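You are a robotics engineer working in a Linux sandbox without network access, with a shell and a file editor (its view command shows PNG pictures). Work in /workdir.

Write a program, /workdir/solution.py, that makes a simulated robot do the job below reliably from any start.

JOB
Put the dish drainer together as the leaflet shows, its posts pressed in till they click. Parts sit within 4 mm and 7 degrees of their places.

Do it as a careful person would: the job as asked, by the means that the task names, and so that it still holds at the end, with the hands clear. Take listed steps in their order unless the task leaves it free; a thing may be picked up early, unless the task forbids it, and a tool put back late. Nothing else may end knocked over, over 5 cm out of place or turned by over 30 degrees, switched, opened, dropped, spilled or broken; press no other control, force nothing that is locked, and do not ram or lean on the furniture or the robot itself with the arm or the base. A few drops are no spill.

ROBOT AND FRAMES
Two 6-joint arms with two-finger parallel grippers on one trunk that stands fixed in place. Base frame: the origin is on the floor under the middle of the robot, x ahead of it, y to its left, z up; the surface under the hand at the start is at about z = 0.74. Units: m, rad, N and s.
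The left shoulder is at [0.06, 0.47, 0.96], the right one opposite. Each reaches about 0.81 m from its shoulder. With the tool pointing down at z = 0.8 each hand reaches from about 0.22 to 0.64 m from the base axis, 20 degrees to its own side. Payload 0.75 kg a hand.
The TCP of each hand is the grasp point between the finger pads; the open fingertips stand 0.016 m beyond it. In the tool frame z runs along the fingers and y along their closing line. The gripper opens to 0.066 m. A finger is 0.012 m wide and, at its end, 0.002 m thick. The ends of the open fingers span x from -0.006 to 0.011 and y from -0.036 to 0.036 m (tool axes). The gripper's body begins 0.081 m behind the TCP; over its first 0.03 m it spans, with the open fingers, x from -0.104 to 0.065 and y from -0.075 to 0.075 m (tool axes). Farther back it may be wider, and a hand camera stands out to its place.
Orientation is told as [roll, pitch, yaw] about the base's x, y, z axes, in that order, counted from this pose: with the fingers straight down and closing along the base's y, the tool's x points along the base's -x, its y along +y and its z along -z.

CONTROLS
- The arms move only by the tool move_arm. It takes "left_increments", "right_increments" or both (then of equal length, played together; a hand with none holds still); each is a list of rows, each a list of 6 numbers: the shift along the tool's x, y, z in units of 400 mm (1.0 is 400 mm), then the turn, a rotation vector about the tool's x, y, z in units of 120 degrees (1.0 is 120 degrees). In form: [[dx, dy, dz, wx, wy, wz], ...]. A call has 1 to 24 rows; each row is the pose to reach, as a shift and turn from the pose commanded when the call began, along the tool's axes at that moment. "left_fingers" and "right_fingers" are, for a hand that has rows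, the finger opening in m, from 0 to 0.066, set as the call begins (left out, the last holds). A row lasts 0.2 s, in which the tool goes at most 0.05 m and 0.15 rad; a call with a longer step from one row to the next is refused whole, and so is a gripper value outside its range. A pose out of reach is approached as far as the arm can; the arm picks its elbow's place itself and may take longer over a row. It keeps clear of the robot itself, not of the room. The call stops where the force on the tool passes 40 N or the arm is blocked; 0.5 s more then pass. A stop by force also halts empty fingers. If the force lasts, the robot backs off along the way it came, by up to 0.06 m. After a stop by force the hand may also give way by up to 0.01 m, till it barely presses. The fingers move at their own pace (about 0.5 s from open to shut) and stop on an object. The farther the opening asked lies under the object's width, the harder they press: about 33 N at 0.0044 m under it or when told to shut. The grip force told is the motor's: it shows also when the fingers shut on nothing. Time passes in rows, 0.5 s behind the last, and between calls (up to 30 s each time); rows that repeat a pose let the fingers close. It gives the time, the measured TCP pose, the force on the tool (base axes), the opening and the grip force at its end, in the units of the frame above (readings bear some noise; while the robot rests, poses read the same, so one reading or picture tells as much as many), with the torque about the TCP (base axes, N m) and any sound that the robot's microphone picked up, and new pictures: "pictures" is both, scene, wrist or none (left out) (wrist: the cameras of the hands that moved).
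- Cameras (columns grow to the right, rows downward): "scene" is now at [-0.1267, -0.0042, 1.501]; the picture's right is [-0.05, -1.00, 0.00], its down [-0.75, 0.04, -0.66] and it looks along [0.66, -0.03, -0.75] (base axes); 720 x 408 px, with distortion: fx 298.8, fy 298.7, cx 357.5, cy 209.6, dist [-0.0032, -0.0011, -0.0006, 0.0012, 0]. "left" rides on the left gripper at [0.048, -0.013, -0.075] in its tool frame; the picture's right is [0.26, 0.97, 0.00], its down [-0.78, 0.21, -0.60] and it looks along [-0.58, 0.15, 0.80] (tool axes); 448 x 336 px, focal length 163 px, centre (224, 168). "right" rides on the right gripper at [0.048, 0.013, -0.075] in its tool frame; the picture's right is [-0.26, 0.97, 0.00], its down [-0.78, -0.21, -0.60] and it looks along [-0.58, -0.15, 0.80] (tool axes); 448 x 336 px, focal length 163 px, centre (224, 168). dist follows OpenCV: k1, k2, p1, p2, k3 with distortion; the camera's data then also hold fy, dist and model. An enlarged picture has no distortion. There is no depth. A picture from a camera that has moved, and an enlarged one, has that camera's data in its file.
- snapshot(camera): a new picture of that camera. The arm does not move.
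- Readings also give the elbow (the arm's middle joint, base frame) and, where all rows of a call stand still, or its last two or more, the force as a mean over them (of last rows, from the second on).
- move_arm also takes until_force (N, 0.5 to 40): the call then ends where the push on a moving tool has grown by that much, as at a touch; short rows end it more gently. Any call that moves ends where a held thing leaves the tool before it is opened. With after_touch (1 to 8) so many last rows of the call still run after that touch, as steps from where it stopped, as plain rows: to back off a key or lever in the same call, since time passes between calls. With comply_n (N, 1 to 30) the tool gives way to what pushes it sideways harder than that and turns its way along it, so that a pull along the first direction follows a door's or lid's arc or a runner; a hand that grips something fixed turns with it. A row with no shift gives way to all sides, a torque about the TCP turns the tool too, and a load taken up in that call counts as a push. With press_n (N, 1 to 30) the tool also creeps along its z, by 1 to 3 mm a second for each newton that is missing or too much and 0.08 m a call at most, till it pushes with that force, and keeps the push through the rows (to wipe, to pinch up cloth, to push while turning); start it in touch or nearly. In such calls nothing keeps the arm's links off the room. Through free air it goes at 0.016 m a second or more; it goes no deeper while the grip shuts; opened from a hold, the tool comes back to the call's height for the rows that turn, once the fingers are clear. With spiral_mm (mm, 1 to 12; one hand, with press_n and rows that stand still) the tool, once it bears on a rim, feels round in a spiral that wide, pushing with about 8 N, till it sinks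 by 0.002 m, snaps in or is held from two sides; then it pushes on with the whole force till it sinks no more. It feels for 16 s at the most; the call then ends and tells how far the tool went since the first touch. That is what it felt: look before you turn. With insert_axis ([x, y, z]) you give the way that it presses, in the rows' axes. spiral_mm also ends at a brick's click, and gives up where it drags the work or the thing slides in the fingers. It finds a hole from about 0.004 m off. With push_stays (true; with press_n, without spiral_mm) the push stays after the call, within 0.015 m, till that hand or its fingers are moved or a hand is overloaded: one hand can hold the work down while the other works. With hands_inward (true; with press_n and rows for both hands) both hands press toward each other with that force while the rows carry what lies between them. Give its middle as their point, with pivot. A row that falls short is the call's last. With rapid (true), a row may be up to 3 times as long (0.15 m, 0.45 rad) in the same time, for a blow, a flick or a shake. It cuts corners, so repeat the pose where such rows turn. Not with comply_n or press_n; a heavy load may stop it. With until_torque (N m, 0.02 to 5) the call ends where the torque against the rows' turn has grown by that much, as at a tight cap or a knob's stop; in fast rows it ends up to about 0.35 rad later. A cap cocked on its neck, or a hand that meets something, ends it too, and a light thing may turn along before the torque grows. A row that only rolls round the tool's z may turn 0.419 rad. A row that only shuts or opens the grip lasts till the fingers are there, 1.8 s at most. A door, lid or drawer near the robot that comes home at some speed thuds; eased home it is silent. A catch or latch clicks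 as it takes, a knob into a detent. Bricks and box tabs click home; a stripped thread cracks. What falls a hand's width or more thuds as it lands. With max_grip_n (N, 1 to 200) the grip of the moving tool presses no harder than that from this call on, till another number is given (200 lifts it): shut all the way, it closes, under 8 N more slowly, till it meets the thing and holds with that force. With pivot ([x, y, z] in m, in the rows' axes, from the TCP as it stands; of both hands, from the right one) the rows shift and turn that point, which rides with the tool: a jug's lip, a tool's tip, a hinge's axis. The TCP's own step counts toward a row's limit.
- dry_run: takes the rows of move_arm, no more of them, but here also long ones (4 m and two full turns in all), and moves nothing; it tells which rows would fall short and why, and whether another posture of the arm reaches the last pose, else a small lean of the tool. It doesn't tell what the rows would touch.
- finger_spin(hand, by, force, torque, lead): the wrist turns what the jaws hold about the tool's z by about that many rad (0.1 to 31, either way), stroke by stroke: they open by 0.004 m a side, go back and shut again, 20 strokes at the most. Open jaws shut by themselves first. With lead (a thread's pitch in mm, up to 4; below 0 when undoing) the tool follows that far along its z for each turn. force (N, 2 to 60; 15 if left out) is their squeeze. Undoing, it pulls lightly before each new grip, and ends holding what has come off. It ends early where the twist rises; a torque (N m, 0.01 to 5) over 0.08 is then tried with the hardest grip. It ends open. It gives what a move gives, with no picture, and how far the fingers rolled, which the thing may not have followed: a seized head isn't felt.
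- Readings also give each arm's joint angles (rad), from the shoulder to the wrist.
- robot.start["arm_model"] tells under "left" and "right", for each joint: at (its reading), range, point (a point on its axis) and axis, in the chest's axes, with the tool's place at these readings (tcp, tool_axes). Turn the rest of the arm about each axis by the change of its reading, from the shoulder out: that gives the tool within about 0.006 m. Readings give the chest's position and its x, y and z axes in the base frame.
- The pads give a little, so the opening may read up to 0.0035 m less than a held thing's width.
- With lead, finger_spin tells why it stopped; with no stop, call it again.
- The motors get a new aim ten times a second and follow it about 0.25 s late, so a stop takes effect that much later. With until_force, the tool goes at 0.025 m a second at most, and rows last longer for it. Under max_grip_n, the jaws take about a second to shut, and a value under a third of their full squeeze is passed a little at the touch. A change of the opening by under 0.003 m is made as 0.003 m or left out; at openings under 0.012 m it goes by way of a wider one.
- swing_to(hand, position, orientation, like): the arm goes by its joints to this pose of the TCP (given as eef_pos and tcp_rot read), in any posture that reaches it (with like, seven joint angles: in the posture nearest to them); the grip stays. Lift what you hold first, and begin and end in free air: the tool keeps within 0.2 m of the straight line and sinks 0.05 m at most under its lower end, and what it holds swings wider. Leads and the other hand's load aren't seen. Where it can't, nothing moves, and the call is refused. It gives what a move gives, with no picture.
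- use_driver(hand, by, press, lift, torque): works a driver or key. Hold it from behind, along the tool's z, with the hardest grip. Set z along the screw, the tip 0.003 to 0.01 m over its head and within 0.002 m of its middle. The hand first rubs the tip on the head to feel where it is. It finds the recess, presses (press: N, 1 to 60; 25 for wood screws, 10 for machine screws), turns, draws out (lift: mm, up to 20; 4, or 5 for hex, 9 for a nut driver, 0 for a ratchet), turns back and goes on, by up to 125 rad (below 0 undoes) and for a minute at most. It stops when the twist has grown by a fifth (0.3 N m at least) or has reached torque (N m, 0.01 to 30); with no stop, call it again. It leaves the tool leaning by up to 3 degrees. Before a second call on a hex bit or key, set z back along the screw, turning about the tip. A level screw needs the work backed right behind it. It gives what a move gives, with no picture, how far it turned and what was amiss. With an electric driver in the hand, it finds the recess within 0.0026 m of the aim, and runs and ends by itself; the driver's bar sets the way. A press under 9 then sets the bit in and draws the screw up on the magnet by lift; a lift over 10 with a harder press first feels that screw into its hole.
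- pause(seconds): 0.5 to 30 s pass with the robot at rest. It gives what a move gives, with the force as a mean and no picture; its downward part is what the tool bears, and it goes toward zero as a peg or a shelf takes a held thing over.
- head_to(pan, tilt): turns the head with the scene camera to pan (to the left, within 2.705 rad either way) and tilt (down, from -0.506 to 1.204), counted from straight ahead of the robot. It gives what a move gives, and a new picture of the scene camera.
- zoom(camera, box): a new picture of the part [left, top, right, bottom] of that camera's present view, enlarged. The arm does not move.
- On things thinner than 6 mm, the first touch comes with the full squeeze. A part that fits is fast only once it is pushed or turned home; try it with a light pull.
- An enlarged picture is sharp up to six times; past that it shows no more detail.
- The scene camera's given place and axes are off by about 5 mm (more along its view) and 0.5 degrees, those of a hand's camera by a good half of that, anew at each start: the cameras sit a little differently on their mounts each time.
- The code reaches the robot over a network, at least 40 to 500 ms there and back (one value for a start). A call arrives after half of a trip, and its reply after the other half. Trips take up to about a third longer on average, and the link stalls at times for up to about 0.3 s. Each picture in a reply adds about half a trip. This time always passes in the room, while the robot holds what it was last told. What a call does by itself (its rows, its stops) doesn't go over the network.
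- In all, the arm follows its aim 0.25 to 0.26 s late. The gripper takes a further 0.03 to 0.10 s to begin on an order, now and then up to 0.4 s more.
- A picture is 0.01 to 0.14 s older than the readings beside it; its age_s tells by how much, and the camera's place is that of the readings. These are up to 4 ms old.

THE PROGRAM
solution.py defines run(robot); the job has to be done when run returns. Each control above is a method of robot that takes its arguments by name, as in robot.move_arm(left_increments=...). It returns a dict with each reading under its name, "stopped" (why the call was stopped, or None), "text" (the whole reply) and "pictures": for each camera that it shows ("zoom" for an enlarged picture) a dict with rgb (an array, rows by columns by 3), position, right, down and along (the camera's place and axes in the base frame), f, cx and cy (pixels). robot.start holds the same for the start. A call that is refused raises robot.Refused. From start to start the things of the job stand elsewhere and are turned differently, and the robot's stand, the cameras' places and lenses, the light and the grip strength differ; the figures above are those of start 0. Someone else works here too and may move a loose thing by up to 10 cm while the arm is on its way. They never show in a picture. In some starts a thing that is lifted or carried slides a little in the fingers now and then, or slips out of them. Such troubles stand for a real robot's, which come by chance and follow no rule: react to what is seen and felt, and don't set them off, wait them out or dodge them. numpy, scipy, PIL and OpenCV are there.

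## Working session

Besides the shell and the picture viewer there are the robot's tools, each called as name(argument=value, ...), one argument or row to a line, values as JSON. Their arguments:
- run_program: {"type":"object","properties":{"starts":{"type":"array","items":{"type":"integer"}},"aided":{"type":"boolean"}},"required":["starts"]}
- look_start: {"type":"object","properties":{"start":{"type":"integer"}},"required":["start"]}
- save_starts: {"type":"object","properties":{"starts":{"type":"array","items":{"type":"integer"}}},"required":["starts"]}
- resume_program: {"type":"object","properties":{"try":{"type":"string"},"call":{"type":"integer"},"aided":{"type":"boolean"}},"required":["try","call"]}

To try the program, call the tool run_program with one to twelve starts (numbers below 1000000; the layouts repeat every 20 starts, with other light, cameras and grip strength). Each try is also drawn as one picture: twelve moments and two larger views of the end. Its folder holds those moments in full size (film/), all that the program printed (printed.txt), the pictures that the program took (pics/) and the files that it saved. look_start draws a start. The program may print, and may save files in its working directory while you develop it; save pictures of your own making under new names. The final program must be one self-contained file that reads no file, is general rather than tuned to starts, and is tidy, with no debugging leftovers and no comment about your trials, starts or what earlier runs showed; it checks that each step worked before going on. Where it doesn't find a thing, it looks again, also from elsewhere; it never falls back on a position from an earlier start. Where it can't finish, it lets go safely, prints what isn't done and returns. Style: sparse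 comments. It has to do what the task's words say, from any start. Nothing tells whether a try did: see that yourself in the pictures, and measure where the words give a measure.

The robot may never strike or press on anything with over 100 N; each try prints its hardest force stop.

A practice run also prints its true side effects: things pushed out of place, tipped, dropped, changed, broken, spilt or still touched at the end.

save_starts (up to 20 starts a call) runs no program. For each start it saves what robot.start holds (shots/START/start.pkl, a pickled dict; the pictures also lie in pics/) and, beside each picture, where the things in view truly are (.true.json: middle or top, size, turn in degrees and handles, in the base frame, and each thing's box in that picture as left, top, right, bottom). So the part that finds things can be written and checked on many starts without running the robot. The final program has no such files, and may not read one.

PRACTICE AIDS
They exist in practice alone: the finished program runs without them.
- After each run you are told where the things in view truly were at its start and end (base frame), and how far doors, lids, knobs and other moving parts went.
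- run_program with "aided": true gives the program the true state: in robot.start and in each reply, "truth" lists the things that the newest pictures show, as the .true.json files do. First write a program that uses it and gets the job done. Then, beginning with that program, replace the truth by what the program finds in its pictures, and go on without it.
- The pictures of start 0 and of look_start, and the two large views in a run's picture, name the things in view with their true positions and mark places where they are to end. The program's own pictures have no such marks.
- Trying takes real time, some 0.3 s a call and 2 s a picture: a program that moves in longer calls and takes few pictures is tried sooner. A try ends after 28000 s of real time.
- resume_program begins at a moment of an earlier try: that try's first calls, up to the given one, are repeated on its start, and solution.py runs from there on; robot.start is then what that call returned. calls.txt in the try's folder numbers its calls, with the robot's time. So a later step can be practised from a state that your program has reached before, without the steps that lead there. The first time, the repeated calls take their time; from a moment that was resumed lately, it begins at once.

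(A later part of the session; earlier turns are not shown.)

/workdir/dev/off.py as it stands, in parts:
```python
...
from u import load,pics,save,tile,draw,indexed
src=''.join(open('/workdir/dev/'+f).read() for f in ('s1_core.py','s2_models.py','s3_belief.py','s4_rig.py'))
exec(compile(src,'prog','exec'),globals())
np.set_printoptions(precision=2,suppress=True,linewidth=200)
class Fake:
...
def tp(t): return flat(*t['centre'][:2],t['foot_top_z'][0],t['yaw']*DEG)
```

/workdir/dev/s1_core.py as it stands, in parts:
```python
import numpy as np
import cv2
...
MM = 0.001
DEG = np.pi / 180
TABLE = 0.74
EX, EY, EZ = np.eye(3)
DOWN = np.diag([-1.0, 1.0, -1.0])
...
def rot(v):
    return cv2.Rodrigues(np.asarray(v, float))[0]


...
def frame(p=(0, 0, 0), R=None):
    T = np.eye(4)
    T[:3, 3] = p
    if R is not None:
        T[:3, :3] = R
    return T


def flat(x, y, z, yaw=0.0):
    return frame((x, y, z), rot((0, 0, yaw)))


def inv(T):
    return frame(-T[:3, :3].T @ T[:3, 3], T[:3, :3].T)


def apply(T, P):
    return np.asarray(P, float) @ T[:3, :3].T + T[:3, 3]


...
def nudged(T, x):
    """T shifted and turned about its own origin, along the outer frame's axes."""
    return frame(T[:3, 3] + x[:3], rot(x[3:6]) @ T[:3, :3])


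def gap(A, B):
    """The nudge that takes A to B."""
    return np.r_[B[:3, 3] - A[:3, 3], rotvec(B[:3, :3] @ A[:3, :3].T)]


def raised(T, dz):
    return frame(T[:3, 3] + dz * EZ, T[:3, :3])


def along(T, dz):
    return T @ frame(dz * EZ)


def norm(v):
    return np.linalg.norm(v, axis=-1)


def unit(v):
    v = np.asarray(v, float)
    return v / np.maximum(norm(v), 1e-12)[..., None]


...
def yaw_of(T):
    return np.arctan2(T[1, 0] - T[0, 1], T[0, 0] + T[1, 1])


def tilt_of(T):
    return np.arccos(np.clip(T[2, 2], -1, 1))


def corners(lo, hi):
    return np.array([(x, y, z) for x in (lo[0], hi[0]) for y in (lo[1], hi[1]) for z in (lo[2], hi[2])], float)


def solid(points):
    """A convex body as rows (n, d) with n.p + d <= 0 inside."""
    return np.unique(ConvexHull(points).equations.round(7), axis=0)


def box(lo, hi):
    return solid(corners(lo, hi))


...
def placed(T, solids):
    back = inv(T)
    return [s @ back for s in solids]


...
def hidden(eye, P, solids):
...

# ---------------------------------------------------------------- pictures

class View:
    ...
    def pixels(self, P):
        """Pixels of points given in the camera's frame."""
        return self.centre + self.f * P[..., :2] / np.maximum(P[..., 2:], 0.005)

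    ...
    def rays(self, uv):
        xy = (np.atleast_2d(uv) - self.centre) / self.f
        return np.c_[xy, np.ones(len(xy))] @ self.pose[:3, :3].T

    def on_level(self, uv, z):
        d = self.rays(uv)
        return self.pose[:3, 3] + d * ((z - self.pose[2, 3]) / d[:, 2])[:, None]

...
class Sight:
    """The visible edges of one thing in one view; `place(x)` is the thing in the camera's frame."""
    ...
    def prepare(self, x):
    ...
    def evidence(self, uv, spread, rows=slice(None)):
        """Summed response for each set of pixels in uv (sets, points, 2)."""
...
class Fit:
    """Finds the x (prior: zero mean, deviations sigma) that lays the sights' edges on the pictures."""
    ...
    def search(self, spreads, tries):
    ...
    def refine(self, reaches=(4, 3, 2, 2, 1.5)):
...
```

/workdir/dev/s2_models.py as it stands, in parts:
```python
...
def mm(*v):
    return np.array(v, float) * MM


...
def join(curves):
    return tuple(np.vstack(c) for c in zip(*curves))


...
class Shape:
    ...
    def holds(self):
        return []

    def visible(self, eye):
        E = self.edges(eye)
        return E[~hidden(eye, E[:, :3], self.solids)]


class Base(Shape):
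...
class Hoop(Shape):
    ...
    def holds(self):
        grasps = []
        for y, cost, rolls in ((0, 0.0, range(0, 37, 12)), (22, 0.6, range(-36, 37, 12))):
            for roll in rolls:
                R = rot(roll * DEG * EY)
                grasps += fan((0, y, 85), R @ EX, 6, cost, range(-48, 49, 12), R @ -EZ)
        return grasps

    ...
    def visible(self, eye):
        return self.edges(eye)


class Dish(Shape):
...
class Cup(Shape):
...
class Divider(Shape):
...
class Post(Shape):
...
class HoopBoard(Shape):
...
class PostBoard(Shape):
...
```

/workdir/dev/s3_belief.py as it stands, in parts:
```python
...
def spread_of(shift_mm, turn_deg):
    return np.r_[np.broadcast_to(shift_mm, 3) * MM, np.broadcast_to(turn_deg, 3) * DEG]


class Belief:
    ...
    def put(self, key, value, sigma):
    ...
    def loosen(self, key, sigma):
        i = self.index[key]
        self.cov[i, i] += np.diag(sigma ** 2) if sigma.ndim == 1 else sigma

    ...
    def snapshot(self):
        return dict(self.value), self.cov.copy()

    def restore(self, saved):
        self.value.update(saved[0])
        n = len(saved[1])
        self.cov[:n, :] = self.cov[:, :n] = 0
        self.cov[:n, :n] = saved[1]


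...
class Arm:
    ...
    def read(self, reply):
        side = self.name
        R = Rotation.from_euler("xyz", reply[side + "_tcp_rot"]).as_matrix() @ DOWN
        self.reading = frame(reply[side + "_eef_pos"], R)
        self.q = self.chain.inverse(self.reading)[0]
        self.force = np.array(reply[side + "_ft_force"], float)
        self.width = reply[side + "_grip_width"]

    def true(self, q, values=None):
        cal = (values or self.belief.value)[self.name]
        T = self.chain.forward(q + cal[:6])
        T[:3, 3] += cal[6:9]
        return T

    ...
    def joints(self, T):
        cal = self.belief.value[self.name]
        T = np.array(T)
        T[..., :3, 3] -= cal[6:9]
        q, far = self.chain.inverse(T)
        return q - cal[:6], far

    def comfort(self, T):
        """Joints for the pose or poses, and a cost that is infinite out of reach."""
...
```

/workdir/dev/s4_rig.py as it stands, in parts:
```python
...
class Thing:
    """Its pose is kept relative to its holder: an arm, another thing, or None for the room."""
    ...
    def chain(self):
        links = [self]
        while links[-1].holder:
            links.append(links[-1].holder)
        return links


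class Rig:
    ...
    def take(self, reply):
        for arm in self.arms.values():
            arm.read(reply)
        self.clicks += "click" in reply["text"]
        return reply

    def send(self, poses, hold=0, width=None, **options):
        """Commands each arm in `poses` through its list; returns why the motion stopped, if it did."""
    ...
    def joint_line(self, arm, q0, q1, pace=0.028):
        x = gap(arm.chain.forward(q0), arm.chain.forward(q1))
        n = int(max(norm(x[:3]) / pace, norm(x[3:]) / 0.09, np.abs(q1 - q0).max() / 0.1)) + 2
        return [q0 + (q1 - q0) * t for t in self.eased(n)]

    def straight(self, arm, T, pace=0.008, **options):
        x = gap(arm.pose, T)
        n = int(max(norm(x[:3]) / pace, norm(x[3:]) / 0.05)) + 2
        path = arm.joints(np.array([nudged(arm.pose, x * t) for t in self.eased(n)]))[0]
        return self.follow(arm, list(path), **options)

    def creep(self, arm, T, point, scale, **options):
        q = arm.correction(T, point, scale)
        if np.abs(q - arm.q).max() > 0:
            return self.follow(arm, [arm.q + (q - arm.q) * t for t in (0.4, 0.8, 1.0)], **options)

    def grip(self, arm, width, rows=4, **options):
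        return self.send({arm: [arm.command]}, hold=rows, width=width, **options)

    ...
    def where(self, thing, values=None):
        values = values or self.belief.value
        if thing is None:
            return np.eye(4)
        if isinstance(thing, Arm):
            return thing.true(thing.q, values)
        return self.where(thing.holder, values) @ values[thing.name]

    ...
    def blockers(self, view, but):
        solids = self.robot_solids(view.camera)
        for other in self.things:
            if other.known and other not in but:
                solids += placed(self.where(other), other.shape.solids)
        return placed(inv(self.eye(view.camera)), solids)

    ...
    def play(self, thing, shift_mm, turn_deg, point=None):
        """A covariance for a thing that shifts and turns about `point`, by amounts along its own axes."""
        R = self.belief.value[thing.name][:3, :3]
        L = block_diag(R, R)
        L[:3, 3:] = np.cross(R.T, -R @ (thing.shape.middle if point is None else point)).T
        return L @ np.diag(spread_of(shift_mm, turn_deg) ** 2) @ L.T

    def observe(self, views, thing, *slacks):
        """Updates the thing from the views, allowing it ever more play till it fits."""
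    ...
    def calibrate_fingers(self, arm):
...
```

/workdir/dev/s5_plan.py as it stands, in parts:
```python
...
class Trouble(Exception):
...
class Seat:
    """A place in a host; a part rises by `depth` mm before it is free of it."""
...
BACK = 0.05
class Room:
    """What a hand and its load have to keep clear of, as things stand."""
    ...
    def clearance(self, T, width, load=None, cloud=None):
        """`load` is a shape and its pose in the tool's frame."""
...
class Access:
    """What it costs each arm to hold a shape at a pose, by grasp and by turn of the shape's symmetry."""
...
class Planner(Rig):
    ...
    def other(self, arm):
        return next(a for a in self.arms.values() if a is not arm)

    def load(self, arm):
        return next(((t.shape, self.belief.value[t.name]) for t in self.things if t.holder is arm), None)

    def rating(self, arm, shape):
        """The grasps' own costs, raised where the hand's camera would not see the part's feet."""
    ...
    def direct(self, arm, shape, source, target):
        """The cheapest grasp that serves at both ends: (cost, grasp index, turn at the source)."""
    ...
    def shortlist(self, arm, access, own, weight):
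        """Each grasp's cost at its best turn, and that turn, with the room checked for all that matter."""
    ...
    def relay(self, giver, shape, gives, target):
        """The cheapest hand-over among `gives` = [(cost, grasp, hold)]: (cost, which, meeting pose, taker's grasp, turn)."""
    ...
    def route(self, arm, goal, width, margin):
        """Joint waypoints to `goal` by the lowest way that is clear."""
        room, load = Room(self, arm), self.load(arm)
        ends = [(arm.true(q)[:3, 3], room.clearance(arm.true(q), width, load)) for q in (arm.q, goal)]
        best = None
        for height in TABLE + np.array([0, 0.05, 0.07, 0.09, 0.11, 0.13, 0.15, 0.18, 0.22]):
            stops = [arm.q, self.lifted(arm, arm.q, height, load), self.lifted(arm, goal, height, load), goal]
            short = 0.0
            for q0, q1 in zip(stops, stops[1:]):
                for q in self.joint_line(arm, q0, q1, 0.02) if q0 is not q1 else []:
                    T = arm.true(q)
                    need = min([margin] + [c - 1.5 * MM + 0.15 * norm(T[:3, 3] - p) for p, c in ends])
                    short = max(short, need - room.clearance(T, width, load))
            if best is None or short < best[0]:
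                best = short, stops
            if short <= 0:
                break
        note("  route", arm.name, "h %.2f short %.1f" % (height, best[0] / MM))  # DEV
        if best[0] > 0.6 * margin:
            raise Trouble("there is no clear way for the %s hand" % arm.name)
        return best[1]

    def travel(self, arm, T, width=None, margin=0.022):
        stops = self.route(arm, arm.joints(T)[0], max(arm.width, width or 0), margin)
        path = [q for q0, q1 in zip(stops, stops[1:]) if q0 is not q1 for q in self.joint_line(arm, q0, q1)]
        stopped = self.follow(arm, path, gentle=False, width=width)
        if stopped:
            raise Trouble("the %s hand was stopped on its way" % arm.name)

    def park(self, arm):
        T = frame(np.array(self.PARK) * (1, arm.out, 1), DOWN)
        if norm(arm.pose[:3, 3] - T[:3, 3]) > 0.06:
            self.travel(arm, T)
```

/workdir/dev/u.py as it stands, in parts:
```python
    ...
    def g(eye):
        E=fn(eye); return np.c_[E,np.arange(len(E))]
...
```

```bash
cd /workdir/dev; cat > s6_find.py <<'E'


# ---------------------------------------------------------------- finding things

def moved_edges(T, E):
    return np.c_[apply(T, E[:, :3]), E[:, 3:6] @ T[:3, :3].T, E[:, 6:9] @ T[:3, :3].T, E[:, 9:]]


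def on_table(P):
    return (P[..., 0] > 0.17) & (P[..., 0] < 0.8) & (np.abs(P[..., 1]) < 0.66)


def scan(view, edges, shape, rests, keep):
    """The places on the table where a shape's edges meet most of the picture's."""
    radius = norm(shape.hull - shape.middle).max()
    centre = view.on_level((view.w / 2, view.h / 2), TABLE)[0]
    per_metre = view.f / norm(centre - view.pose[:3, 3])
    spread = min((4, 8, 16), key=lambda s: abs(np.log(s / per_metre / max(0.006, 0.07 * radius))))
    grid = np.mgrid[0:view.w:0.7 * spread, 0:view.h:0.7 * spread].reshape(2, -1).T
    back, found = inv(view.pose), []
    for rest, period in rests:
        middle = apply(rest, shape.middle)
        places = view.on_level(grid, middle[2])
        places = places[on_table(places) & (view.rays(grid)[:, 2] < -0.2)]
        if not len(places):
            continue
        at = places.mean(0)
        shifts = ((places - at) @ back[:3, :3].T).astype(np.float32)
        for yaw in np.linspace(0, period, int(period * radius * per_metre / spread / 1.3) + 1, endpoint=False):
            T = flat(*at, yaw) @ frame(-middle) @ rest
            sight = Sight(view, edges, lambda x: back @ T)
            if sight.prepare(None) < 10:
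                continue
            rows = slice(None, None, 1 + len(sight.E) // 110)
            P = apply(back @ T, sight.E[rows, :3]).astype(np.float32)
            score = sight.evidence(view.pixels(P + shifts[:, None]), spread, rows) / len(P)
            for _ in range(2):
                k = score.argmax()
                found.append((score[k], frame(places[k] - at) @ T))
                score[norm(places - places[k]) < 0.025] = -1
    best = []
    for score, T in sorted(found, key=lambda c: -c[0]):
        if len(best) < keep and all(norm(apply(T, shape.hull) - apply(U, shape.hull)).max() > 0.025 for _, U in best):
            best.append((score, T))
    return best


class Finder(Planner):
    def outline(self, thing):
        """The edges of a thing and of what stands in it."""
        members = [(t.shape, self.belief.value[t.name]) for t in self.things if t.holder is thing]
        members.append((thing.shape, np.eye(4)))
        solids = [placed(T, shape.solids) for shape, T in members]

        def edges(eye):
            parts = [moved_edges(T, shape.visible(apply(inv(T), eye))) for shape, T in members]
            return np.vstack([E[~hidden(eye, E[:, :3], sum(solids[:k] + solids[k + 1:], []))] for k, E in enumerate(parts)])
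        return edges

    def family(self, thing):
        return [t for t in self.things if thing in t.chain()]

    def overview(self):
        return [self.zoom("scene", [(x, y + s, TABLE) for x in (0.25, 0.72) for s in (-0.25, 0.25)], 0.0) for y in (0.33, 0.0, -0.33)]

    def candidates(self, thing, views, rests, loose):
        edges, shape, found = self.outline(thing), thing.shape, []
        rough = sorted(((score, T, view) for view in views for score, T in scan(view, edges, shape, rests, 5)), key=lambda c: -c[0])
        for _, T, view in rough[:6]:
            def pose(x, T=T):
                return nudged(T @ frame(shape.middle), x) @ frame(-shape.middle)
            sight = Sight(view, edges, lambda x: inv(view.pose) @ pose(x), self.blockers(view, self.family(thing)))
            fit = Fit([sight], loose).search([8, 4, 2], 2000).refine()
            shown = fit.count / len(edges(apply(inv(pose(fit.x)), view.pose[:3, 3])))
            found.append((fit.support * min(1.0, 0.4 + shown), pose(fit.x)))
            note("  cand", thing.name, "%.2f" % _, found[-1][1][:3, 3], "%.0f" % (yaw_of(found[-1][1]) / DEG), fit)  # DEV
        return sorted(found, key=lambda c: -c[0])

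    def locate(self, thing, views):
        """Looks for a thing that stands on the table, and confirms it in a closer picture."""
        shape = thing.shape
        large = bool(shape.floors)
        loose = spread_of((8, 8, 3), (0.5, 0.5, 3)) if large else spread_of((8, 8, 6), (7, 7, 6))
        rests = [(frame((0, 0, TABLE if large else TABLE + 0.01)), 2 * np.pi / shape.folds)]
        for support, T in self.candidates(thing, views, rests, loose)[:2]:
            if support < 0.7 * shape.trust:
                break
            saved = self.belief.snapshot()
            if large:
                eye = self.eye("scene")[:3, 3]
                p = eye + (T[:3, 3] - eye) * (TABLE - eye[2]) / (T[2, 3] - eye[2])
                self.put(thing, flat(*p, yaw_of(T)), spread_of((15, 15, 0.3), (0.05, 0.05, 2)))
            else:
                self.put(thing, T, spread_of(6, 4))
            if self.observe([self.zoom("scene", apply(self.where(thing), shape.hull))], thing):
                for member in self.family(thing):
                    member.known = True
                return True
            self.belief.restore(saved)
        for member in self.family(thing):
            member.known = False
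        return False
E
cat > s7_job.py <<'E'


# ---------------------------------------------------------------- the job

class Job(Finder):
    def __init__(self, robot):
        super().__init__(robot)
        self.base = self.add("base", Base())
        self.hoop_board, self.post_board = self.add("hoop board", HoopBoard()), self.add("post board", PostBoard())
        self.dish, self.cup = self.add("sponge dish", Dish()), self.add("cutlery cup", Cup())
        self.hoops = self.stock("hoop", Hoop(), [Seat(self.hoop_board, *p, 10, 26) for p in HoopBoard.HOOPS])
        self.dividers = self.stock("divider", Divider(), [Seat(self.post_board, *p, 10, 17) for p in PostBoard.DIVIDERS])
        self.posts = self.stock("post", Post(), [Seat(self.post_board, *p, 12, 16) for p in PostBoard.POSTS])
        self.steps = [
            (self.hoops, [Seat(self.base, *p, Base.FLOOR, 18) for p in Base.HOOPS]),
            ([self.dish], [Seat(self.base, *Base.PEGS, Base.FLOOR, 12)]),
            ([self.cup], [Seat(self.base, *Base.WELL, Base.FLOOR, 14)]),
            (self.dividers, [Seat(self.cup, 0, y, 3, 77) for y in Cup.SLOTS]),
            (self.posts, [Seat(self.base, *p, 10, 14) for p in Base.POSTS])]

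    def add(self, name, shape):
        thing = Thing(name, shape)
        self.belief.put(name, np.eye(4), np.zeros(6))
        self.things.append(thing)
        return thing

    def stock(self, name, shape, seats):
        parts = [self.add("%s %d" % (name, k + 1), shape) for k in range(len(seats))]
        for part, seat in zip(parts, seats):
            part.holder, part.seat = seat.host, seat
            self.belief.put(part.name, seat.pose, spread_of((0.7, 0.7, 0.3), 1.0))
        return parts

    def survey(self):
        arms = list(self.arms.values())
        parks = [frame(np.array(self.PARK) * (1, arm.out, 1), DOWN) for arm in arms]
        self.send({arm: arm.rows(self.joint_line(arm, arm.q, arm.joints(T)[0]), False) for arm, T in zip(arms, parks)}, width=0.066)
        self.scene = View(self.take(self.robot.head_to(pan=0.0, tilt=0.95))["pictures"]["scene"])
        views = self.overview()
        for thing in (self.base, self.cup, self.post_board, self.dish, self.hoop_board):
            for view in views:
                view.pose = self.eye("scene")
            if not self.locate(thing, views):
                raise Trouble("the %s was not found" % thing.name)
        far = max(apply(self.where(self.base), self.base.shape.hull)[:, 0]) + 0.015
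        y = self.where(self.base)[1, 3]
        self.keep_out = [solid([(far + d + 0.42 * z, y + s, TABLE + z) for d in (0, 0.3) for s in (-0.2, 0.35) for z in (0, 0.28)])]

    def calibrate(self, arm):
        """Learns the arm's joint offsets from pictures of the base taken in different postures."""
        self.calibrate_fingers(arm)
        for k, (yaw, lean, side) in enumerate(((0, 0, 0), (-60, 25, 0), (60, 20, -50), (0, 25, 40))):
            base = self.where(self.base)
            way = base[:3, 3] - arm.chain.shoulder
            out = np.arctan2(way[1], way[0])
            tip = out + side * DEG * arm.out
            R = rot(lean * DEG * np.array([np.sin(tip), -np.cos(tip), 0])) @ rot((out + yaw * DEG * arm.out) * EZ) @ DOWN
            gaze = R @ unit((-0.33, 0, 1))
            height = 0.19 if k == 0 else 0.15
            T = frame(base[:3, 3] + gaze * (height + 0.05) / gaze[2] - R @ arm.mount[:3, 3], R)
            T[2, 3] = TABLE + height
            while np.isinf(arm.comfort(T)[1]) and norm(T[:2, 3] - arm.chain.shoulder[:2]) > 0.3:
                T[:2, 3] -= 0.01 * unit(T[:2, 3] - arm.chain.shoulder[:2])
            while Room(self, arm).clearance(T, 0.066) < 0.035 and T[2, 3] < 1.0:
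                T = raised(T, 0.01)
            if np.isfinite(arm.comfort(T)[1]):
                self.travel(arm, T, margin=0.035)
                self.observe([self.zoom(arm.name, apply(base, self.base.shape.hull))], self.base, self.play(self.base, (0.2, 0.2, 0), 0))
        arm.calibrated = True

    def views_of(self, arm, near, wide):
        return [self.zoom(arm.name, near, 0.012), self.zoom("scene", wide)]

    def take_hold(self, arm, part, f, s):
        """Grips the part; returns False, with the hand still open, if it stands elsewhere than planned."""
        shape, grasp = part.shape, part.shape.grasps[f]
        hold, planned = shape.turns[s] @ grasp.pose, self.where(part)
        hover = along(planned @ hold, -BACK)
        self.travel(arm, hover, 0.066 if Room(self, arm).clearance(hover, 0.066) > 0.012 else grasp.opening)
        host = part.holder if isinstance(part.holder, Thing) else None
        own = apply(planned, shape.hull)
        views = self.views_of(arm, own, np.vstack([own, apply(self.where(host), host.shape.hull)]) if host else own)
        if host and not self.observe(views[1:], host, self.play(host, (0.5, 0.5, 0), (0, 0, 0.2))):
            raise Trouble("the %s has been moved" % host.name)
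        if not self.observe(views, part, self.play(part, 1, 1), self.play(part, 5, 5)):
            raise Trouble("the %s has been moved" % part.name)
        if norm(apply(self.where(part), shape.hull) - own).max() > 0.012:
            return False
        T = self.where(part) @ hold
        scale = spread_of((1, 1, 2), 1.5)
        self.straight(arm, along(T, -0.027), width=grasp.opening)
        self.creep(arm, along(T, -0.023), grasp.pad, scale)
        stopped = self.straight(arm, T, free=False)
        miss = gap(arm.pose @ frame(grasp.pad), T @ frame(grasp.pad))
        note("  at grasp", miss[:3] / MM, miss[3:] / DEG)  # DEV
        if not stopped and norm(miss[:3]) > 1.5 * MM:
            stopped = self.creep(arm, T, grasp.pad, scale, free=False)
            miss = gap(arm.pose @ frame(grasp.pad), T @ frame(grasp.pad))
        if stopped or norm(miss[:3]) > 5 * MM:
            raise Trouble("the hand did not get to the %s" % part.name)
        self.grip(arm, 0.0, 5)
        note("  grip %.1f" % (arm.width / MM), miss[:3] / MM)  # DEV
        giver = part.holder
        self.put(part, arm.pose @ inv(hold), np.zeros(6), arm)
        self.belief.loosen(part.name, self.play(part, 1.2, 2.0, apply(hold, grasp.pad)))
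        part.grasp = grasp
        if isinstance(giver, Arm):
            self.let_go(giver, part.given)
        return True

    def let_go(self, arm, grasp):
        self.grip(arm, grasp.opening, 3)
        self.straight(arm, along(arm.pose, -BACK), free=False)

    def draw_out(self, part, rise):
        arm = part.holder
        self.straight(arm, frame(rise * self.where(part)[:3, 2]) @ arm.pose, free=False)
        part.seat = None

    def seat_pose(self, seat):
        return self.where(seat.host) @ seat.pose

    def standing(self, part, seat):
        """How far the part is off its seat: sideways at its foot, in height, and in tilt."""
        D = inv(self.seat_pose(seat)) @ self.where(part)
        ends = part.shape.hull[part.shape.hull[:, 2] < 4 * MM] if part.shape.folds < 4 else np.zeros((1, 3))
        side = min(norm((apply(D, ends) - apply(turn, ends))[:, :2]).max() for turn in part.shape.turns)
        return side, D[2, 3], tilt_of(D)

    def look_at_seat(self, part, seat, first):
        arm = part.holder
        own = apply(self.where(part), part.shape.hull)
        near = np.vstack([own, apply(self.seat_pose(seat), corners(mm(-45, -55, 15), mm(45, 55, 15)))])
        views = self.views_of(arm, near, near)
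        pad = apply(inv(self.belief.value[part.name]), part.grasp.pad)
        if not self.observe(views, seat.host, self.play(seat.host, (0.5, 0.5, 0.1), (0, 0, 0.2)), self.play(seat.host, (4, 4, 0.1), (0, 0, 1.5))):
            raise Trouble("the %s has been moved" % seat.host.name)
        if not self.observe(views, part, self.play(part, 0.5, 1.0, pad), self.play(part, 4, 8, pad)):
            raise Trouble("the %s is not seen in the hand" % part.name)
        held = gap(inv(part.grasp.pose), self.belief.value[part.name])  # DEV
        note("  standing", np.array(self.standing(part, seat)) / (MM, MM, DEG))  # DEV

    def insert(self, part, seat, turn):
        arm = part.holder

        def tool(height):
            return self.seat_pose(seat) @ frame(height * EZ) @ turn @ inv(self.belief.value[part.name])

        def report(tag):  # DEV
            note("  " + tag, np.array(self.standing(part, seat)) / (MM, MM, DEG), arm.force)  # DEV
        scale = spread_of((0.6, 0.6, 1.5), (1.0, 1.0, 0.8 if part.shape.folds < 4 else 10))
        self.travel(arm, tool(seat.depth + 0.018))
        for attempt in range(3):
            self.look_at_seat(part, seat, attempt == 0)
            foot = self.belief.value[part.name][:3, 3]
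            self.straight(arm, tool(seat.depth + 0.008), 0.005)
            report("8")  # DEV
            for height in (5, 3, 2.5, 2, 2):
                self.creep(arm, tool(seat.depth + height * MM), foot, scale)
                report("c%.1f" % height)  # DEV
                if height <= 3 and self.standing(part, seat)[0] < 1.0 * MM:
                    break
            self.straight(arm, tool(seat.depth - 0.006), 0.003, free=False)
            report("in")  # DEV
            if self.standing(part, seat)[1] < seat.depth - 0.003:
                self.straight(arm, tool(-0.003), 0.005, free=False)
                report("down")  # DEV
            self.look_at_seat(part, seat, False)
            if self.standing(part, seat)[1] < seat.depth - 0.005:
                break
            self.straight(arm, tool(seat.depth + 0.014), free=False)
        else:
            raise Trouble("the %s does not go in" % part.name)
        self.extra(part, seat)  # DEV
        grasp = part.grasp
        self.put(part, self.where(part), spread_of(1.2, 1.5), seat.host)
        part.seat = seat
        self.let_go(arm, grasp)
        own = apply(self.where(part), part.shape.hull)
        self.observe(self.views_of(arm, own, own), part, self.play(part, 1, 1), self.play(part, 4, 4))
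        note("PLACED", part.name, np.array(self.standing(part, seat)) / (MM, MM, DEG))  # DEV

    def extra(self, part, seat):  # DEV
        pass  # DEV

    def gives(self, arm, part, source):
        shape = part.shape
        return [(cost, shape.grasps[f], source.holds[f, s], f, s) for cost, f, s in self.shortlist(arm, source, self.rating(arm, shape), 0.6)]

    def fetch(self, part, seat):
        """Picks the part up with the hand and grasp that suit its way to the seat."""
        shape = part.shape
        rise = part.seat.depth + 0.012 if part.seat else 0.03
        source = Access(self, part, self.where(part), rise)
        target = Access(self, part, self.seat_pose(seat), seat.depth + 0.018)
        options = [self.direct(arm, shape, source, target) + (arm,) for arm in self.arms.values()]
        if min(o[0] for o in options) > 2.5:
            for arm in self.arms.values():
                gives = self.gives(arm, part, source)
                cost, which = self.relay(arm, shape, [g[:3] for g in gives], target)[:2]
                if np.isfinite(cost):
                    options.append((cost + 1.5, *gives[which][3:], arm))
        cost, f, s, arm = min(options, key=lambda o: o[0])
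        note("FETCH", part.name, arm.name, np.array([o[0] for o in options]), "lean %.0f" % (np.arccos(-shape.grasps[f].pose[2, 2]) / DEG), shape.grasps[f].pose[:3, 3] / MM)  # DEV
        if np.isinf(cost):
            raise Trouble("no hand can bring the %s to its place" % part.name)
        self.park(self.other(arm))
        if not hasattr(arm, "calibrated"):
            return self.calibrate(arm)
        if self.take_hold(arm, part, f, s):
            self.draw_out(part, rise)

    def deliver(self, part, seat):
        """Puts the held part into the seat, or hands it to the other hand if that does better."""
        arm, shape = part.holder, part.shape
        grasp = copy.copy(part.grasp)
        grasp.pose = inv(self.belief.value[part.name])
        mine = Access(self, part, self.seat_pose(seat), seat.depth + 0.018, [grasp])
        own = self.rating(arm, shape)[shape.grasps.index(part.grasp)]
        cost, _, s = (self.shortlist(arm, mine, np.array([own]), 1.0) or [(np.inf, 0, 0)])[0]
        if cost > 2.5 + own:
            target = Access(self, part, self.seat_pose(seat), seat.depth + 0.018)
            passed, _, meeting, f, turn = self.relay(arm, shape, [(own, grasp, grasp.pose)], target)
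            note("DELIVER", cost, passed)  # DEV
            if passed + 1.5 < cost:
                taker = self.other(arm)
                self.travel(arm, meeting @ grasp.pose)
                part.given = part.grasp
                if self.take_hold(taker, part, f, turn):
                    self.park(arm)
                return
        if np.isinf(cost):
            raise Trouble("the %s cannot be brought to its place" % part.name)
        self.insert(part, seat, inv(shape.turns[s]) if False else shape.turns[s])

    def assemble(self):
        self.survey()
        for arm in self.arms.values():
            self.calibrate(arm)
            self.park(arm)
        for parts, seats in self.steps:
            parts = sorted(parts, key=lambda p: norm(self.where(p)[:3, 3] - self.where(self.base)[:3, 3]))
            shoulders = np.array([arm.chain.shoulder for arm in self.arms.values()])
            if parts[0] in self.hoops:
                shoulders = shoulders[[norm(shoulders - self.where(self.hoop_board)[:3, 3]).argmin()]]
            seats = sorted(seats, key=lambda s: -norm(shoulders - self.seat_pose(s)[:3, 3]).min())
            for part, seat in zip(parts, seats):
                for _ in range(6):
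                    if part.seat is seat:
                        break
                    (self.deliver if isinstance(part.holder, Arm) else self.fetch)(part, seat)
        for arm in self.arms.values():
            self.park(arm)


def run(robot):
    Job(robot).assemble()
E
sed -i 's/^import numpy as np/import copy\n\nimport numpy as np/' s1_core.py
cat > d_log.py <<'E'


import pickle,time,traceback
np.set_printoptions(precision=2,suppress=True,linewidth=200)
NOTES=[]
def note(*a):
    t=' '.join('s%.2f n%d x%.1f'%(x.support,x.count,norm(x.x/np.where(x.sigma>0,x.sigma,1))) if isinstance(x,Fit) else str(x) for x in a)
    NOTES.append('%4d %s'%(len(LOG.log)-1 if LOG else 0,t))
    if not t.startswith(' ') and not t.startswith('FETCH') and not t.startswith('DELI') or not LOG: print(NOTES[-1])
LOG=None
class Logged:
    def __init__(s,r): s.r=r; s.start=r.start; s.Refused=r.Refused; s.log=[('start',{},r.start,None)]; s.rig=None; s.truth=r.start.get('truth')
    def __getattr__(s,name):
        def f(**k):
            st=(dict(s.rig.belief.value),{t.name:(t.holder and t.holder.name,t.known) for t in s.rig.things})
            r=getattr(s.r,name)(**k)
            if r.get('truth') and r.get('pictures'): s.truth=r['truth']
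            s.log.append((name,k,r,st))
            odd=[l for l in r['text'].split('\n') if name=='move_arm' and not l.startswith(('left','right','clock','chest','head'))]
            if odd or r.get('stopped'): note(' TEXT',r.get('stopped'),odd)
            return r
        return f
    def save(s):
        pickle.dump(s.log,open('log.pkl','wb')); open('notes.txt','w').write('\n'.join(NOTES)+'\n')
def run(robot):
    global LOG
    LOG=Logged(robot); t=time.process_time()
    try:
        job=Job(LOG); LOG.rig=job; main(job)
    except Exception: note('ERROR',traceback.format_exc()[-700:])
    finally: note('cpu %.0f calls %d'%(time.process_time()-t,len(LOG.log))); LOG.save()
def main(job): job.assemble()
E
cat > mk.sh <<'E'
cd /workdir/dev; cat s1_core.py s2_models.py s3_belief.py s4_rig.py s5_plan.py s6_find.py s7_job.py d_log.py $1 > ../solution.py; python -m pyflakes ../solution.py 2>/dev/null | head; python -c "import ast;ast.parse(open('/workdir/solution.py').read())"
E
python - <<'E'
s=open('off.py').read()
s=s.replace("'s4_rig.py')","'s4_rig.py','s5_plan.py','s6_find.py','s7_job.py','d_log.py')").replace("exec(compile(src,'prog','exec'),globals())","open('/tmp/prog.py','w').write(src); exec(compile(src,'/tmp/prog.py','exec'),globals())")
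open('off.py','w').write(s)
E
cat > b1.py <<'E'
# offline: detection on a stored head picture (zooms are faked by upscaling) and planning from truth
from off import *
class Sim:
    Refused=Exception
    def __init__(s,st,pic): s.start=st; s.pic=pic
    def zoom(s,camera,box):
        p=dict(s.pic); k=720/(box[2]-box[0])
        M=np.array([[k,0,(-box[0]+.5)*k-.5],[0,k,(-box[1]+.5)*k-.5]])
        p['rgb']=cv2.warpAffine(p['rgb'],M,(720,408),flags=cv2.INTER_CUBIC); p['f']*=k; p['cx']=(p['cx']-box[0])*k; p['cy']=(p['cy']-box[1])*k
        return {'pictures':{'zoom':p}}
L=load('007'); j=Job(Sim(L[0][2],L[3][2]['pictures']['scene'])); j.take(L[3][2]); j.scene=View(j.robot.pic)
views=j.overview(); print([v.f for v in views])
for t in (j.base,j.cup,j.post_board,j.dish,j.hoop_board):
    t0=time.time(); print(t.name,j.locate(t,views),j.where(t)[:3,3],'%.1fs'%(time.time()-t0))
E
sh mk.sh; python b1.py
```

```text
Traceback (most recent call last):
  File "/workdir/dev/b1.py", line 2, in <module>
    from off import *
  File "/workdir/dev/off.py", line 5, in <module>
    open('/tmp/prog.py','w').write(src); exec(compile(src,'/tmp/prog.py','exec'),globals())
                                         ~~~~^^^^^^^^^^^^^^^^^^^^^^^^^^^^^^^^^^^^^^^^^^^^^^
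  File "/tmp/prog.py", line 637, in <module>
    class Cup(Shape):
  File "/tmp/prog.py", line 640, in Cup
    + [((x - 2, y - 4, 3), (x + 2, y + 4, 79)) for x in (-23, 23) for y in SLOTS])
                                                                           ^^^^^
NameError: name 'SLOTS' is not defined
```

```bash
cd /workdir/dev; sed -i 's/for x in (-23, 23) for y in SLOTS\])/for y in SLOTS for x in (-23, 23)])/' s2_models.py; sh mk.sh; python b1.py
```

```text
[1065.5592260500237, 1065.5592260500237, 1066.565895134625]
   0   cand base 0.32 [0.43 0.03 0.74] -90 s0.60 n568 x1.5
   0   cand base 0.28 [0.43 0.03 0.74] -90 s0.60 n568 x2.6
   0   cand base 0.28 [0.43 0.03 0.74] -90 s0.61 n568 x1.9
   0   cand base 0.28 [0.51 0.08 0.74] 180 s0.13 n586 x1.5
   0   cand base 0.27 [0.47 0.08 0.74] 180 s0.13 n586 x1.9
   0   cand base 0.21 [ 0.37 -0.26  0.74] 152 s0.06 n536 x1.0
   0   see base ['scene'] 0 s0.42 n568 x0.5
   0   see base ['scene'] 0 s0.40 n568 x0.6
base False [0. 0. 0.] 5.3s
   0   cand cutlery cup 0.54 [ 0.32 -0.4   0.75] 77 s0.49 n343 x0.4
   0   cand cutlery cup 0.28 [ 0.48 -0.33  0.75] 59 s0.26 n343 x1.6
   0   cand cutlery cup 0.27 [ 0.5  -0.23  0.75] 64 s0.23 n343 x0.6
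   0   cand cutlery cup 0.27 [ 0.48 -0.22  0.75] 75 s0.25 n343 x1.4
   0   cand cutlery cup 0.27 [ 0.47 -0.22  0.75] 80 s0.28 n343 x1.1
   0   cand cutlery cup 0.27 [ 0.35 -0.09  0.75] 90 s0.26 n343 x1.0
   0   see cutlery cup ['scene'] 0 s0.39 n343 x0.5
cutlery cup False [0. 0. 0.] 5.0s
   0   cand post board 0.39 [ 0.42 -0.29  0.74] -89 s0.44 n619 x1.2
   0   cand post board 0.33 [ 0.42 -0.29  0.74] -89 s0.44 n619 x4.4
   0   cand post board 0.30 [ 0.42 -0.29  0.74] -89 s0.44 n619 x3.4
   0   cand post board 0.28 [ 0.42 -0.29  0.74] -89 s0.45 n619 x3.6
   0   cand post board 0.28 [ 0.42 -0.24  0.74] -88 s0.23 n619 x0.9
   0   cand post board 0.26 [ 0.42 -0.29  0.74] -89 s0.49 n448 x0.8
   0   see post board ['scene'] 0 s0.20 n267 x1.0
   0   see post board ['scene'] 0 s0.20 n267 x1.0
post board False [0. 0. 0.] 6.6s
   0   cand sponge dish 0.52 [ 0.43 -0.3   0.75] 11 s0.35 n259 x0.9
   0   cand sponge dish 0.40 [ 0.43 -0.3   0.75] -178 s0.34 n264 x2.4
   0   cand sponge dish 0.31 [ 0.43 -0.3   0.75] 7 s0.42 n154 x1.2
   0   cand sponge dish 0.30 [ 0.42 -0.6   0.75] 87 s0.28 n260 x1.5
   0   cand sponge dish 0.28 [ 0.43 -0.3   0.74] -178 s0.36 n268 x3.6
   0   cand sponge dish 0.27 [0.43 0.25 0.75] 84 s0.34 n260 x3.1
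sponge dish False [0. 0. 0.] 2.7s
   0   cand hoop board 0.36 [0.39 0.35 0.74] 83 s0.45 n1054 x2.1
   0   cand hoop board 0.30 [0.39 0.35 0.74] 83 s0.45 n1054 x3.8
   0   cand hoop board 0.30 [0.39 0.35 0.74] 83 s0.44 n1054 x4.1
   0   cand hoop board 0.30 [0.38 0.32 0.74] 83 s0.34 n1051 x2.2
   0   cand hoop board 0.27 [0.39 0.35 0.74] 83 s0.44 n1054 x5.1
   0   cand hoop board 0.26 [ 0.42 -0.26  0.74] 7 s0.14 n1052 x0.9
   0   see hoop board ['scene'] 0 s0.43 n351 x0.7
hoop board True [0.39 0.35 0.74] 4.6s
```

run_program(
  starts=[14],
  aided=true,
)

```text
start 14: the program ran to its end; ended at 83 s after 32 calls; force stops 0; side effects: none; picture: runs/008_start14/film.png
truly, at the start (base frame, m): drainer base middle [0.43, 0.015, 0.753], turned -90.0 degrees; plate hoop middle [0.393, 0.427, 0.794], turned -97.0 degrees; plate hoop middle [0.389, 0.391, 0.794], turned -97.0 degrees; plate hoop middle [0.384, 0.355, 0.794], turned -97.0 degrees; plate hoop middle [0.38, 0.319, 0.794], turned -97.0 degrees; plate hoop middle [0.376, 0.284, 0.794], turned -97.0 degrees; plate hoop middle [0.371, 0.248, 0.794], turned -97.0 degrees; teal cutlery cup middle [0.324, -0.407, 0.79], turned -102.0 degrees; cup divider middle [0.399, -0.217, 0.8], turned -89.0 degrees; cup divider middle [0.347, -0.218, 0.8], turned -89.0 degrees; yellow sponge dish middle [0.43, -0.308, 0.763], turned 8.0 degrees; teal glass post middle [0.504, -0.218, 0.807], turned -89.0 degrees; teal glass post middle [0.505, -0.274, 0.807], turned -89.0 degrees; teal glass post middle [0.506, -0.33, 0.807], turned -89.0 degrees; teal glass post middle [0.507, -0.386, 0.807], turned -89.0 degrees; hoop board middle [0.382, 0.337, 0.758], turned -97.0 degrees
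truly, at the end (base frame, m): drainer base middle [0.43, 0.015, 0.753], turned -90.0 degrees; plate hoop middle [0.393, 0.427, 0.794], turned -97.0 degrees; plate hoop middle [0.389, 0.391, 0.794], turned -97.0 degrees; plate hoop middle [0.384, 0.355, 0.794], turned -97.0 degrees; plate hoop middle [0.38, 0.319, 0.794], turned -97.0 degrees; plate hoop middle [0.376, 0.284, 0.794], turned -97.0 degrees; plate hoop middle [0.371, 0.248, 0.794], turned -97.0 degrees; teal cutlery cup middle [0.324, -0.407, 0.79], turned -102.0 degrees; cup divider middle [0.399, -0.217, 0.8], turned -89.0 degrees; cup divider middle [0.347, -0.218, 0.8], turned -89.0 degrees; yellow sponge dish middle [0.43, -0.308, 0.763], turned 8.0 degrees; teal glass post middle [0.504, -0.218, 0.807], turned -89.0 degrees; teal glass post middle [0.505, -0.274, 0.807], turned -89.0 degrees; teal glass post middle [0.506, -0.33, 0.807], turned -89.0 degrees; teal glass post middle [0.507, -0.386, 0.807], turned -89.0 degrees; folded teal t-shirt middle [0.405, -0.755, 0.771], turned -89.0 degrees
  32 ERROR r = self.joints(T)
             ~~~~~~~~~~~^^^
  File "solution.py", line 877, in joints
    q, far = self.chain.inverse(T)
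             ~~~~~~~~~~~~~~~~~~^^^
  File "solution.py", line 825, in inverse
    arm = Rotation.from_euler("ZY", np.stack([waist, fore], -1)).as_matrix()
          ~~~~~~~~~~~~~~~~~~~^^^^^^^^^^^^^^^^^^^^^^^^^^^^^^^^^^^
  File "scipy/spatial/transform/_rotation.pyx", line 1428, in scipy.spatial.transform._rotation.Rotation.from_euler
  File "scipy/spatial/transform/_rotation.pyx", line 541, in scipy.spatial.transform._rotation._format_angles
ValueError: Expected `angles` to be at most 2-dimensional with width equal to number of axes specified, got (198, 2, 2) for shape

  32 cpu 26 calls 33
```

```bash
cd /workdir/dev; cat ../runs/008_start14/notes.txt | grep -v ERROR | head -60 | cut -c1-150 | awk '!/cand/ || c++%6==0'; python - <<'E'
s=open('s3_belief.py').read()
s=s.replace('''Rotation.from_euler("ZY", np.stack([waist, fore], -1)).as_matrix()''','''Rotation.from_euler("ZY", np.c_[np.ravel(waist), np.ravel(fore)]).as_matrix().reshape(T[..., :3, :3].shape)''')
open('s3_belief.py','w').write(s)
E
cat > b2.py <<'E'
# offline planner check from true layouts
from off import *
import json
import off
def setup(n):
    st=pickle.load(open(f'/workdir/shots/{n}/start.pkl','rb')); j=Job(Fake(st))
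    tr={}
    for f in glob.glob(f'/workdir/shots/{n}/pics/*.true.json'):
        d=json.load(open(f)); d=d if isinstance(d,list) else d.get('things',d.get('truth'))
        for t in d: tr[(t['name'],tuple(t['centre']))]=t
    N=lambda s:[t for t in tr.values() if s in t['name']]
    z=np.zeros(6)
    j.put(j.base,tp(N('drainer')[0]),z); j.put(j.cup,tp(N('cutlery')[0]),z); j.put(j.dish,tp(N('sponge')[0]),z)
    h=N('plate hoop'); c=np.mean([t['centre'] for t in h],0); j.put(j.hoop_board,flat(c[0],c[1],.74,h[0]['yaw']*DEG),z)
    d=N('divider'); c=np.mean([t['centre'] for t in d],0); j.put(j.post_board,flat(c[0],c[1],.74,d[0]['yaw']*DEG)@frame(mm(88,47,0)),z)
    for t in j.things: t.known=True
    for a in j.arms.values(): a.q=a.joints(frame(np.array(j.PARK)*(1,a.out,1),DOWN))[0]
    far = max(apply(j.where(j.base), j.base.shape.hull)[:, 0]) + 0.015; y = j.where(j.base)[1, 3]
    j.keep_out = [solid([(far + d + 0.42 * z, y + s, TABLE + z) for d in (0, 0.3) for s in (-0.2, 0.35) for z in (0, 0.28)])]
    return j
out=[]
def lean(g): return np.arccos(-g.pose[2,2])/DEG
class J(Job):
    def survey(s): pass
    def calibrate(s,a): a.calibrated=True
    def follow(s,arm,path,**k):
        arm.q=path[-1]
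        if k.get('width') is not None: arm.width=k['width']
    def take_hold(s,arm,part,f,k):
        g=part.shape.grasps[f]; hold=part.shape.turns[k]@g.pose; T=s.where(part)@hold
        s.travel(arm,along(T,-BACK),g.opening); arm.q=arm.joints(T)[0]; arm.width=g.width
        giver=part.holder; s.put(part,s.where(part),np.zeros(6),arm); part.grasp=g
        out.append(('>' if isinstance(giver,Arm) else ' '+part.name[0]+':')+arm.name[0].upper()+'%.0f'%lean(g)+('w' if g.width<.004 and part in(s.cup,s.dish) else ''))
        if isinstance(giver,Arm): s.let_go(giver,part.given)
        return True
    def grip(s,arm,w,rows=0): arm.width=w
    def insert(s,part,seat,turn):
        arm=part.holder; tool=lambda h:s.seat_pose(seat)@frame(h*EZ)@turn@inv(s.belief.value[part.name])
        s.travel(arm,tool(seat.depth+.018)); arm.q=arm.joints(tool(0))[0]
        s.put(part,s.where(part),np.zeros(6),seat.host); part.seat=seat; s.let_go(arm,part.grasp)
def quiet(*a): NOTES.append(' '.join(map(str,a)))
off.note=quiet
if __name__=='__main__':
  for n in map(int,sys.argv[1:]):
    j=setup(n); j.__class__=J; out.clear(); t=time.time()
    try: j.assemble()
    except Trouble as e: out.append(' !!'+str(e))
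    print(n,''.join(out),'%.0fs'%(time.time()-t),flush=True)
  if len(sys.argv)==2: print('\n'.join(NOTES))
E
python b2.py 14
```

```text
   5   cand base 0.33 [0.43 0.03 0.74] -90 s0.83 n568 x1.4
   6   see base ['scene'] 0 s0.82 n568 x0.5
   6   cand cutlery cup 0.54 [ 0.33 -0.4   0.75] 78 s0.88 n343 x1.1
   7   see cutlery cup ['scene'] 0 s0.91 n343 x0.1
   7   cand post board 0.45 [ 0.42 -0.29  0.74] -89 s0.82 n593 x1.7
   8   see post board ['scene'] 0 s0.50 n244 x1.0
   8   cand sponge dish 0.58 [ 0.43 -0.3   0.75] 8 s0.88 n265 x0.9
   9   see sponge dish ['scene'] 0 s0.85 n265 x0.2
   9   cand hoop board 0.39 [0.38 0.35 0.74] 83 s0.73 n1055 x1.3
  10   see hoop board ['scene'] 0 s0.72 n351 x1.3
  11   fingers left s0.97 n66 x0.9
  11   route left h 0.74 short 0.0
  13   see base ['left'] 0 s0.90 n483 x2.3
  13   route left h 0.74 short 0.0
  15   see base ['left'] 0 s0.83 n441 x1.0
  15   route left h 0.74 short 0.0
  18   see base ['left'] 0 s0.92 n472 x1.1
  18   route left h 0.74 short 0.0
  20   see base ['left'] 0 s0.86 n448 x1.7
  20   route left h 0.74 short 0.0
  22   fingers right s0.99 n66 x1.0
  22   route right h 0.74 short 0.0
  24   see base ['right'] 0 s0.88 n503 x1.3
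  24   route right h 0.74 short 0.0
  26   see base ['right'] 0 s0.77 n467 x1.3
  26   route right h 0.74 short 0.0
  29   see base ['right'] 0 s0.89 n491 x0.9
  29   route right h 0.74 short 0.0
  31   see base ['right'] 0 s0.86 n439 x1.3
  31   route right h 0.74 short 0.0
             ~~~~~~~~~~~^^^
  File "solution.py", line 877, in joints
    q, far = self.chain.inverse(T)
             ~~~~~~~~~~~~~~~~~~^^^
  File "solution.py", line 825, in inverse
14  h:L12 h:L17 h:L17 h:L17 h:L17 h:L17 s:R12w c:R0 d:R0 d:R0 p:R20 p:R40 p:R10 !!no hand can bring the post 4 to its place 6s
FETCH hoop 6 left [0.08  inf] lean 12 [ 0.   -2.1  89.54]
  route left h 0.74 short 0.0
  route left h 0.81 short 0.0
FETCH hoop 5 left [0.32  inf] lean 17 [ 0.94 -2.1  89.44]
  route left h 0.74 short 0.0
  route left h 0.81 short 0.0
FETCH hoop 4 left [0.32  inf] lean 17 [ 0.94 -2.1  89.44]
  route left h 0.74 short 0.0
  route left h 0.83 short 0.0
FETCH hoop 3 left [0.32  inf] lean 17 [ 0.94 -2.1  89.44]
  route left h 0.74 short 0.0
  route left h 0.83 short 0.0
FETCH hoop 2 left [0.32  inf] lean 17 [ 0.94 -2.1  89.44]
  route left h 0.74 short 0.0
  route left h 0.83 short 0.0
FETCH hoop 1 left [0.32  inf] lean 17 [ 0.94 -2.1  89.44]
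  route left h 0.74 short 0.0
  route left h 0.83 short 0.0
FETCH sponge dish right [ inf 0.49] lean 12 [-1.48 40.5  26.47]
  route left h 0.74 short 0.0
  route right h 0.74 short 0.0
  route right h 0.96 short 3.4
FETCH cutlery cup right [inf  0.] lean 0 [ 0. -3. 66.]
  route right h 0.87 short 0.0
  route right h 0.87 short 0.0
FETCH divider 2 right [inf 0.3] lean 0 [ 3.  0. 96.]
  route right h 0.74 short 0.0
  route right h 0.85 short 0.0
FETCH divider 1 right [inf 0.3] lean 0 [ 3.  0. 96.]
  route right h 0.74 short 0.0
  route right h 0.87 short 0.0
FETCH post 1 right [ inf 0.21] lean 20 [ 1.45  0.   88.78]
  route right h 0.74 short 0.0
  route right h 0.79 short 0.0
FETCH post 2 right [ inf 0.81] lean 40 [-0.27  0.   88.99]
  route right h 0.89 short 0.0
  route right h 0.92 short 0.0
FETCH post 3 right [ inf 0.04] lean 10 [ 3.65  0.   87.42]
  route right h 0.92 short 0.0
  route right h 0.81 short 0.0
FETCH post 4 left [inf inf] lean 60 [-1.96  0.   88.6 ]
```

```bash
cd /workdir/dev; sed -i 's/c - 1.5 \* MM + 0.15 \* norm(T\[:3, 3\] - p)/c - 1.5 * MM + 0.2 * norm(T[:2, 3] - p[:2])/; s/if best is None or short < best\[0\]:/if best is None or short < max(best[0] - MM, 1e-9):/' s5_plan.py; cat > b3.py <<'E'
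from b2 import *
j=setup(14); j.__class__=J
try: j.assemble()
except Trouble as e: print(e)
part=j.posts[3]; seat=[s for s in j.steps[4][1] if not any(p.seat is s for p in j.posts)][0]; print(j.seat_pose(seat)[:3,3])
src=Access(j,part,j.where(part),.028); tg=Access(j,part,j.seat_pose(seat),.032)
Lf,Rt=j.arms.values()
print(j.rating(Lf,part.shape)); print([(round(c,1),f,s) for c,f,s in j.shortlist(Rt,src,j.rating(Rt,part.shape),.6)]); print([(round(c,1),f,s) for c,f,s in j.shortlist(Lf,tg,j.rating(Lf,part.shape),1)])
print(tg.reach[Lf].min(1)); print(np.nanmin(tg.fit,1))
E
python b3.py 2>&1 | sed 's/np.float64//g; s/np.int64//g'
```

```text
no hand can bring the post 4 to its place
[0.5  0.14 0.75]
[2.07 1.02 0.65 0.37 0.16 0.04 0.   0.04 2.86 3.07 3.35 3.72 4.17 1.77 1.32 0.95 0.67 0.46 0.34 0.3  0.34 3.16 3.37 3.65 4.02 4.47]
[((0.0), (6), (4)), ((0.0), (7), (7)), ((0.0), (5), (7)), ((0.2), (4), (20)), ((0.3), (19), (6)), ((0.3), (20), (7)), ((0.3), (18), (7)), ((0.4), (3), (16)), ((0.5), (17), (20)), ((0.7), (16), (21)), ((0.7), (2), (15)), ((1.0), (15), (15)), ((1.1), (1), (23)), ((1.4), (14), (23)), ((1.9), (13), (14)), ((2.2), (0), (14)), ((2.9), (8), (7)), ((3.1), (9), (10)), ((3.2), (21), (7)), ((3.4), (22), (4)), ((3.4), (10), (11)), ((3.7), (23), (3)), ((3.8), (11), (11)), ((4.1), (24), (11)), ((4.3), (12), (2)), ((5.4), (25), (2))]
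[((0.0), (6), (12)), ((0.0), (5), (4)), ((0.0), (7), (15)), ((0.2), (4), (4)), ((0.3), (19), (11)), ((0.3), (18), (4)), ((0.3), (20), (17)), ((0.5), (3), (2)), ((0.5), (17), (3)), ((0.8), (16), (1)), ((0.9), (2), (9)), ((1.3), (15), (0)), ((1.4), (1), (23)), ((1.9), (14), (0)), ((2.8), (0), (0)), ((2.9), (8), (16)), ((3.1), (13), (0)), ((3.2), (21), (16)), ((3.2), (9), (14)), ((3.5), (22), (12)), ((3.6), (10), (11)), ((4.0), (23), (12)), ((4.2), (11), (12)), ((4.6), (24), (12)), ((4.9), (12), (12))]
[0.42 0.3  0.2  0.1  0.   0.   0.   0.   0.   0.12 0.2  0.3  0.42 0.43 0.31 0.21 0.12 0.   0.   0.   0.   0.   0.12 0.21 0.3  0.43]
[0.   0.04 0.   0.   0.   0.   0.   0.   0.   0.   0.   0.   0.   0.54 0.   0.   0.   0.02 0.   0.   0.   0.01 0.   0.   0.   2.53]
```

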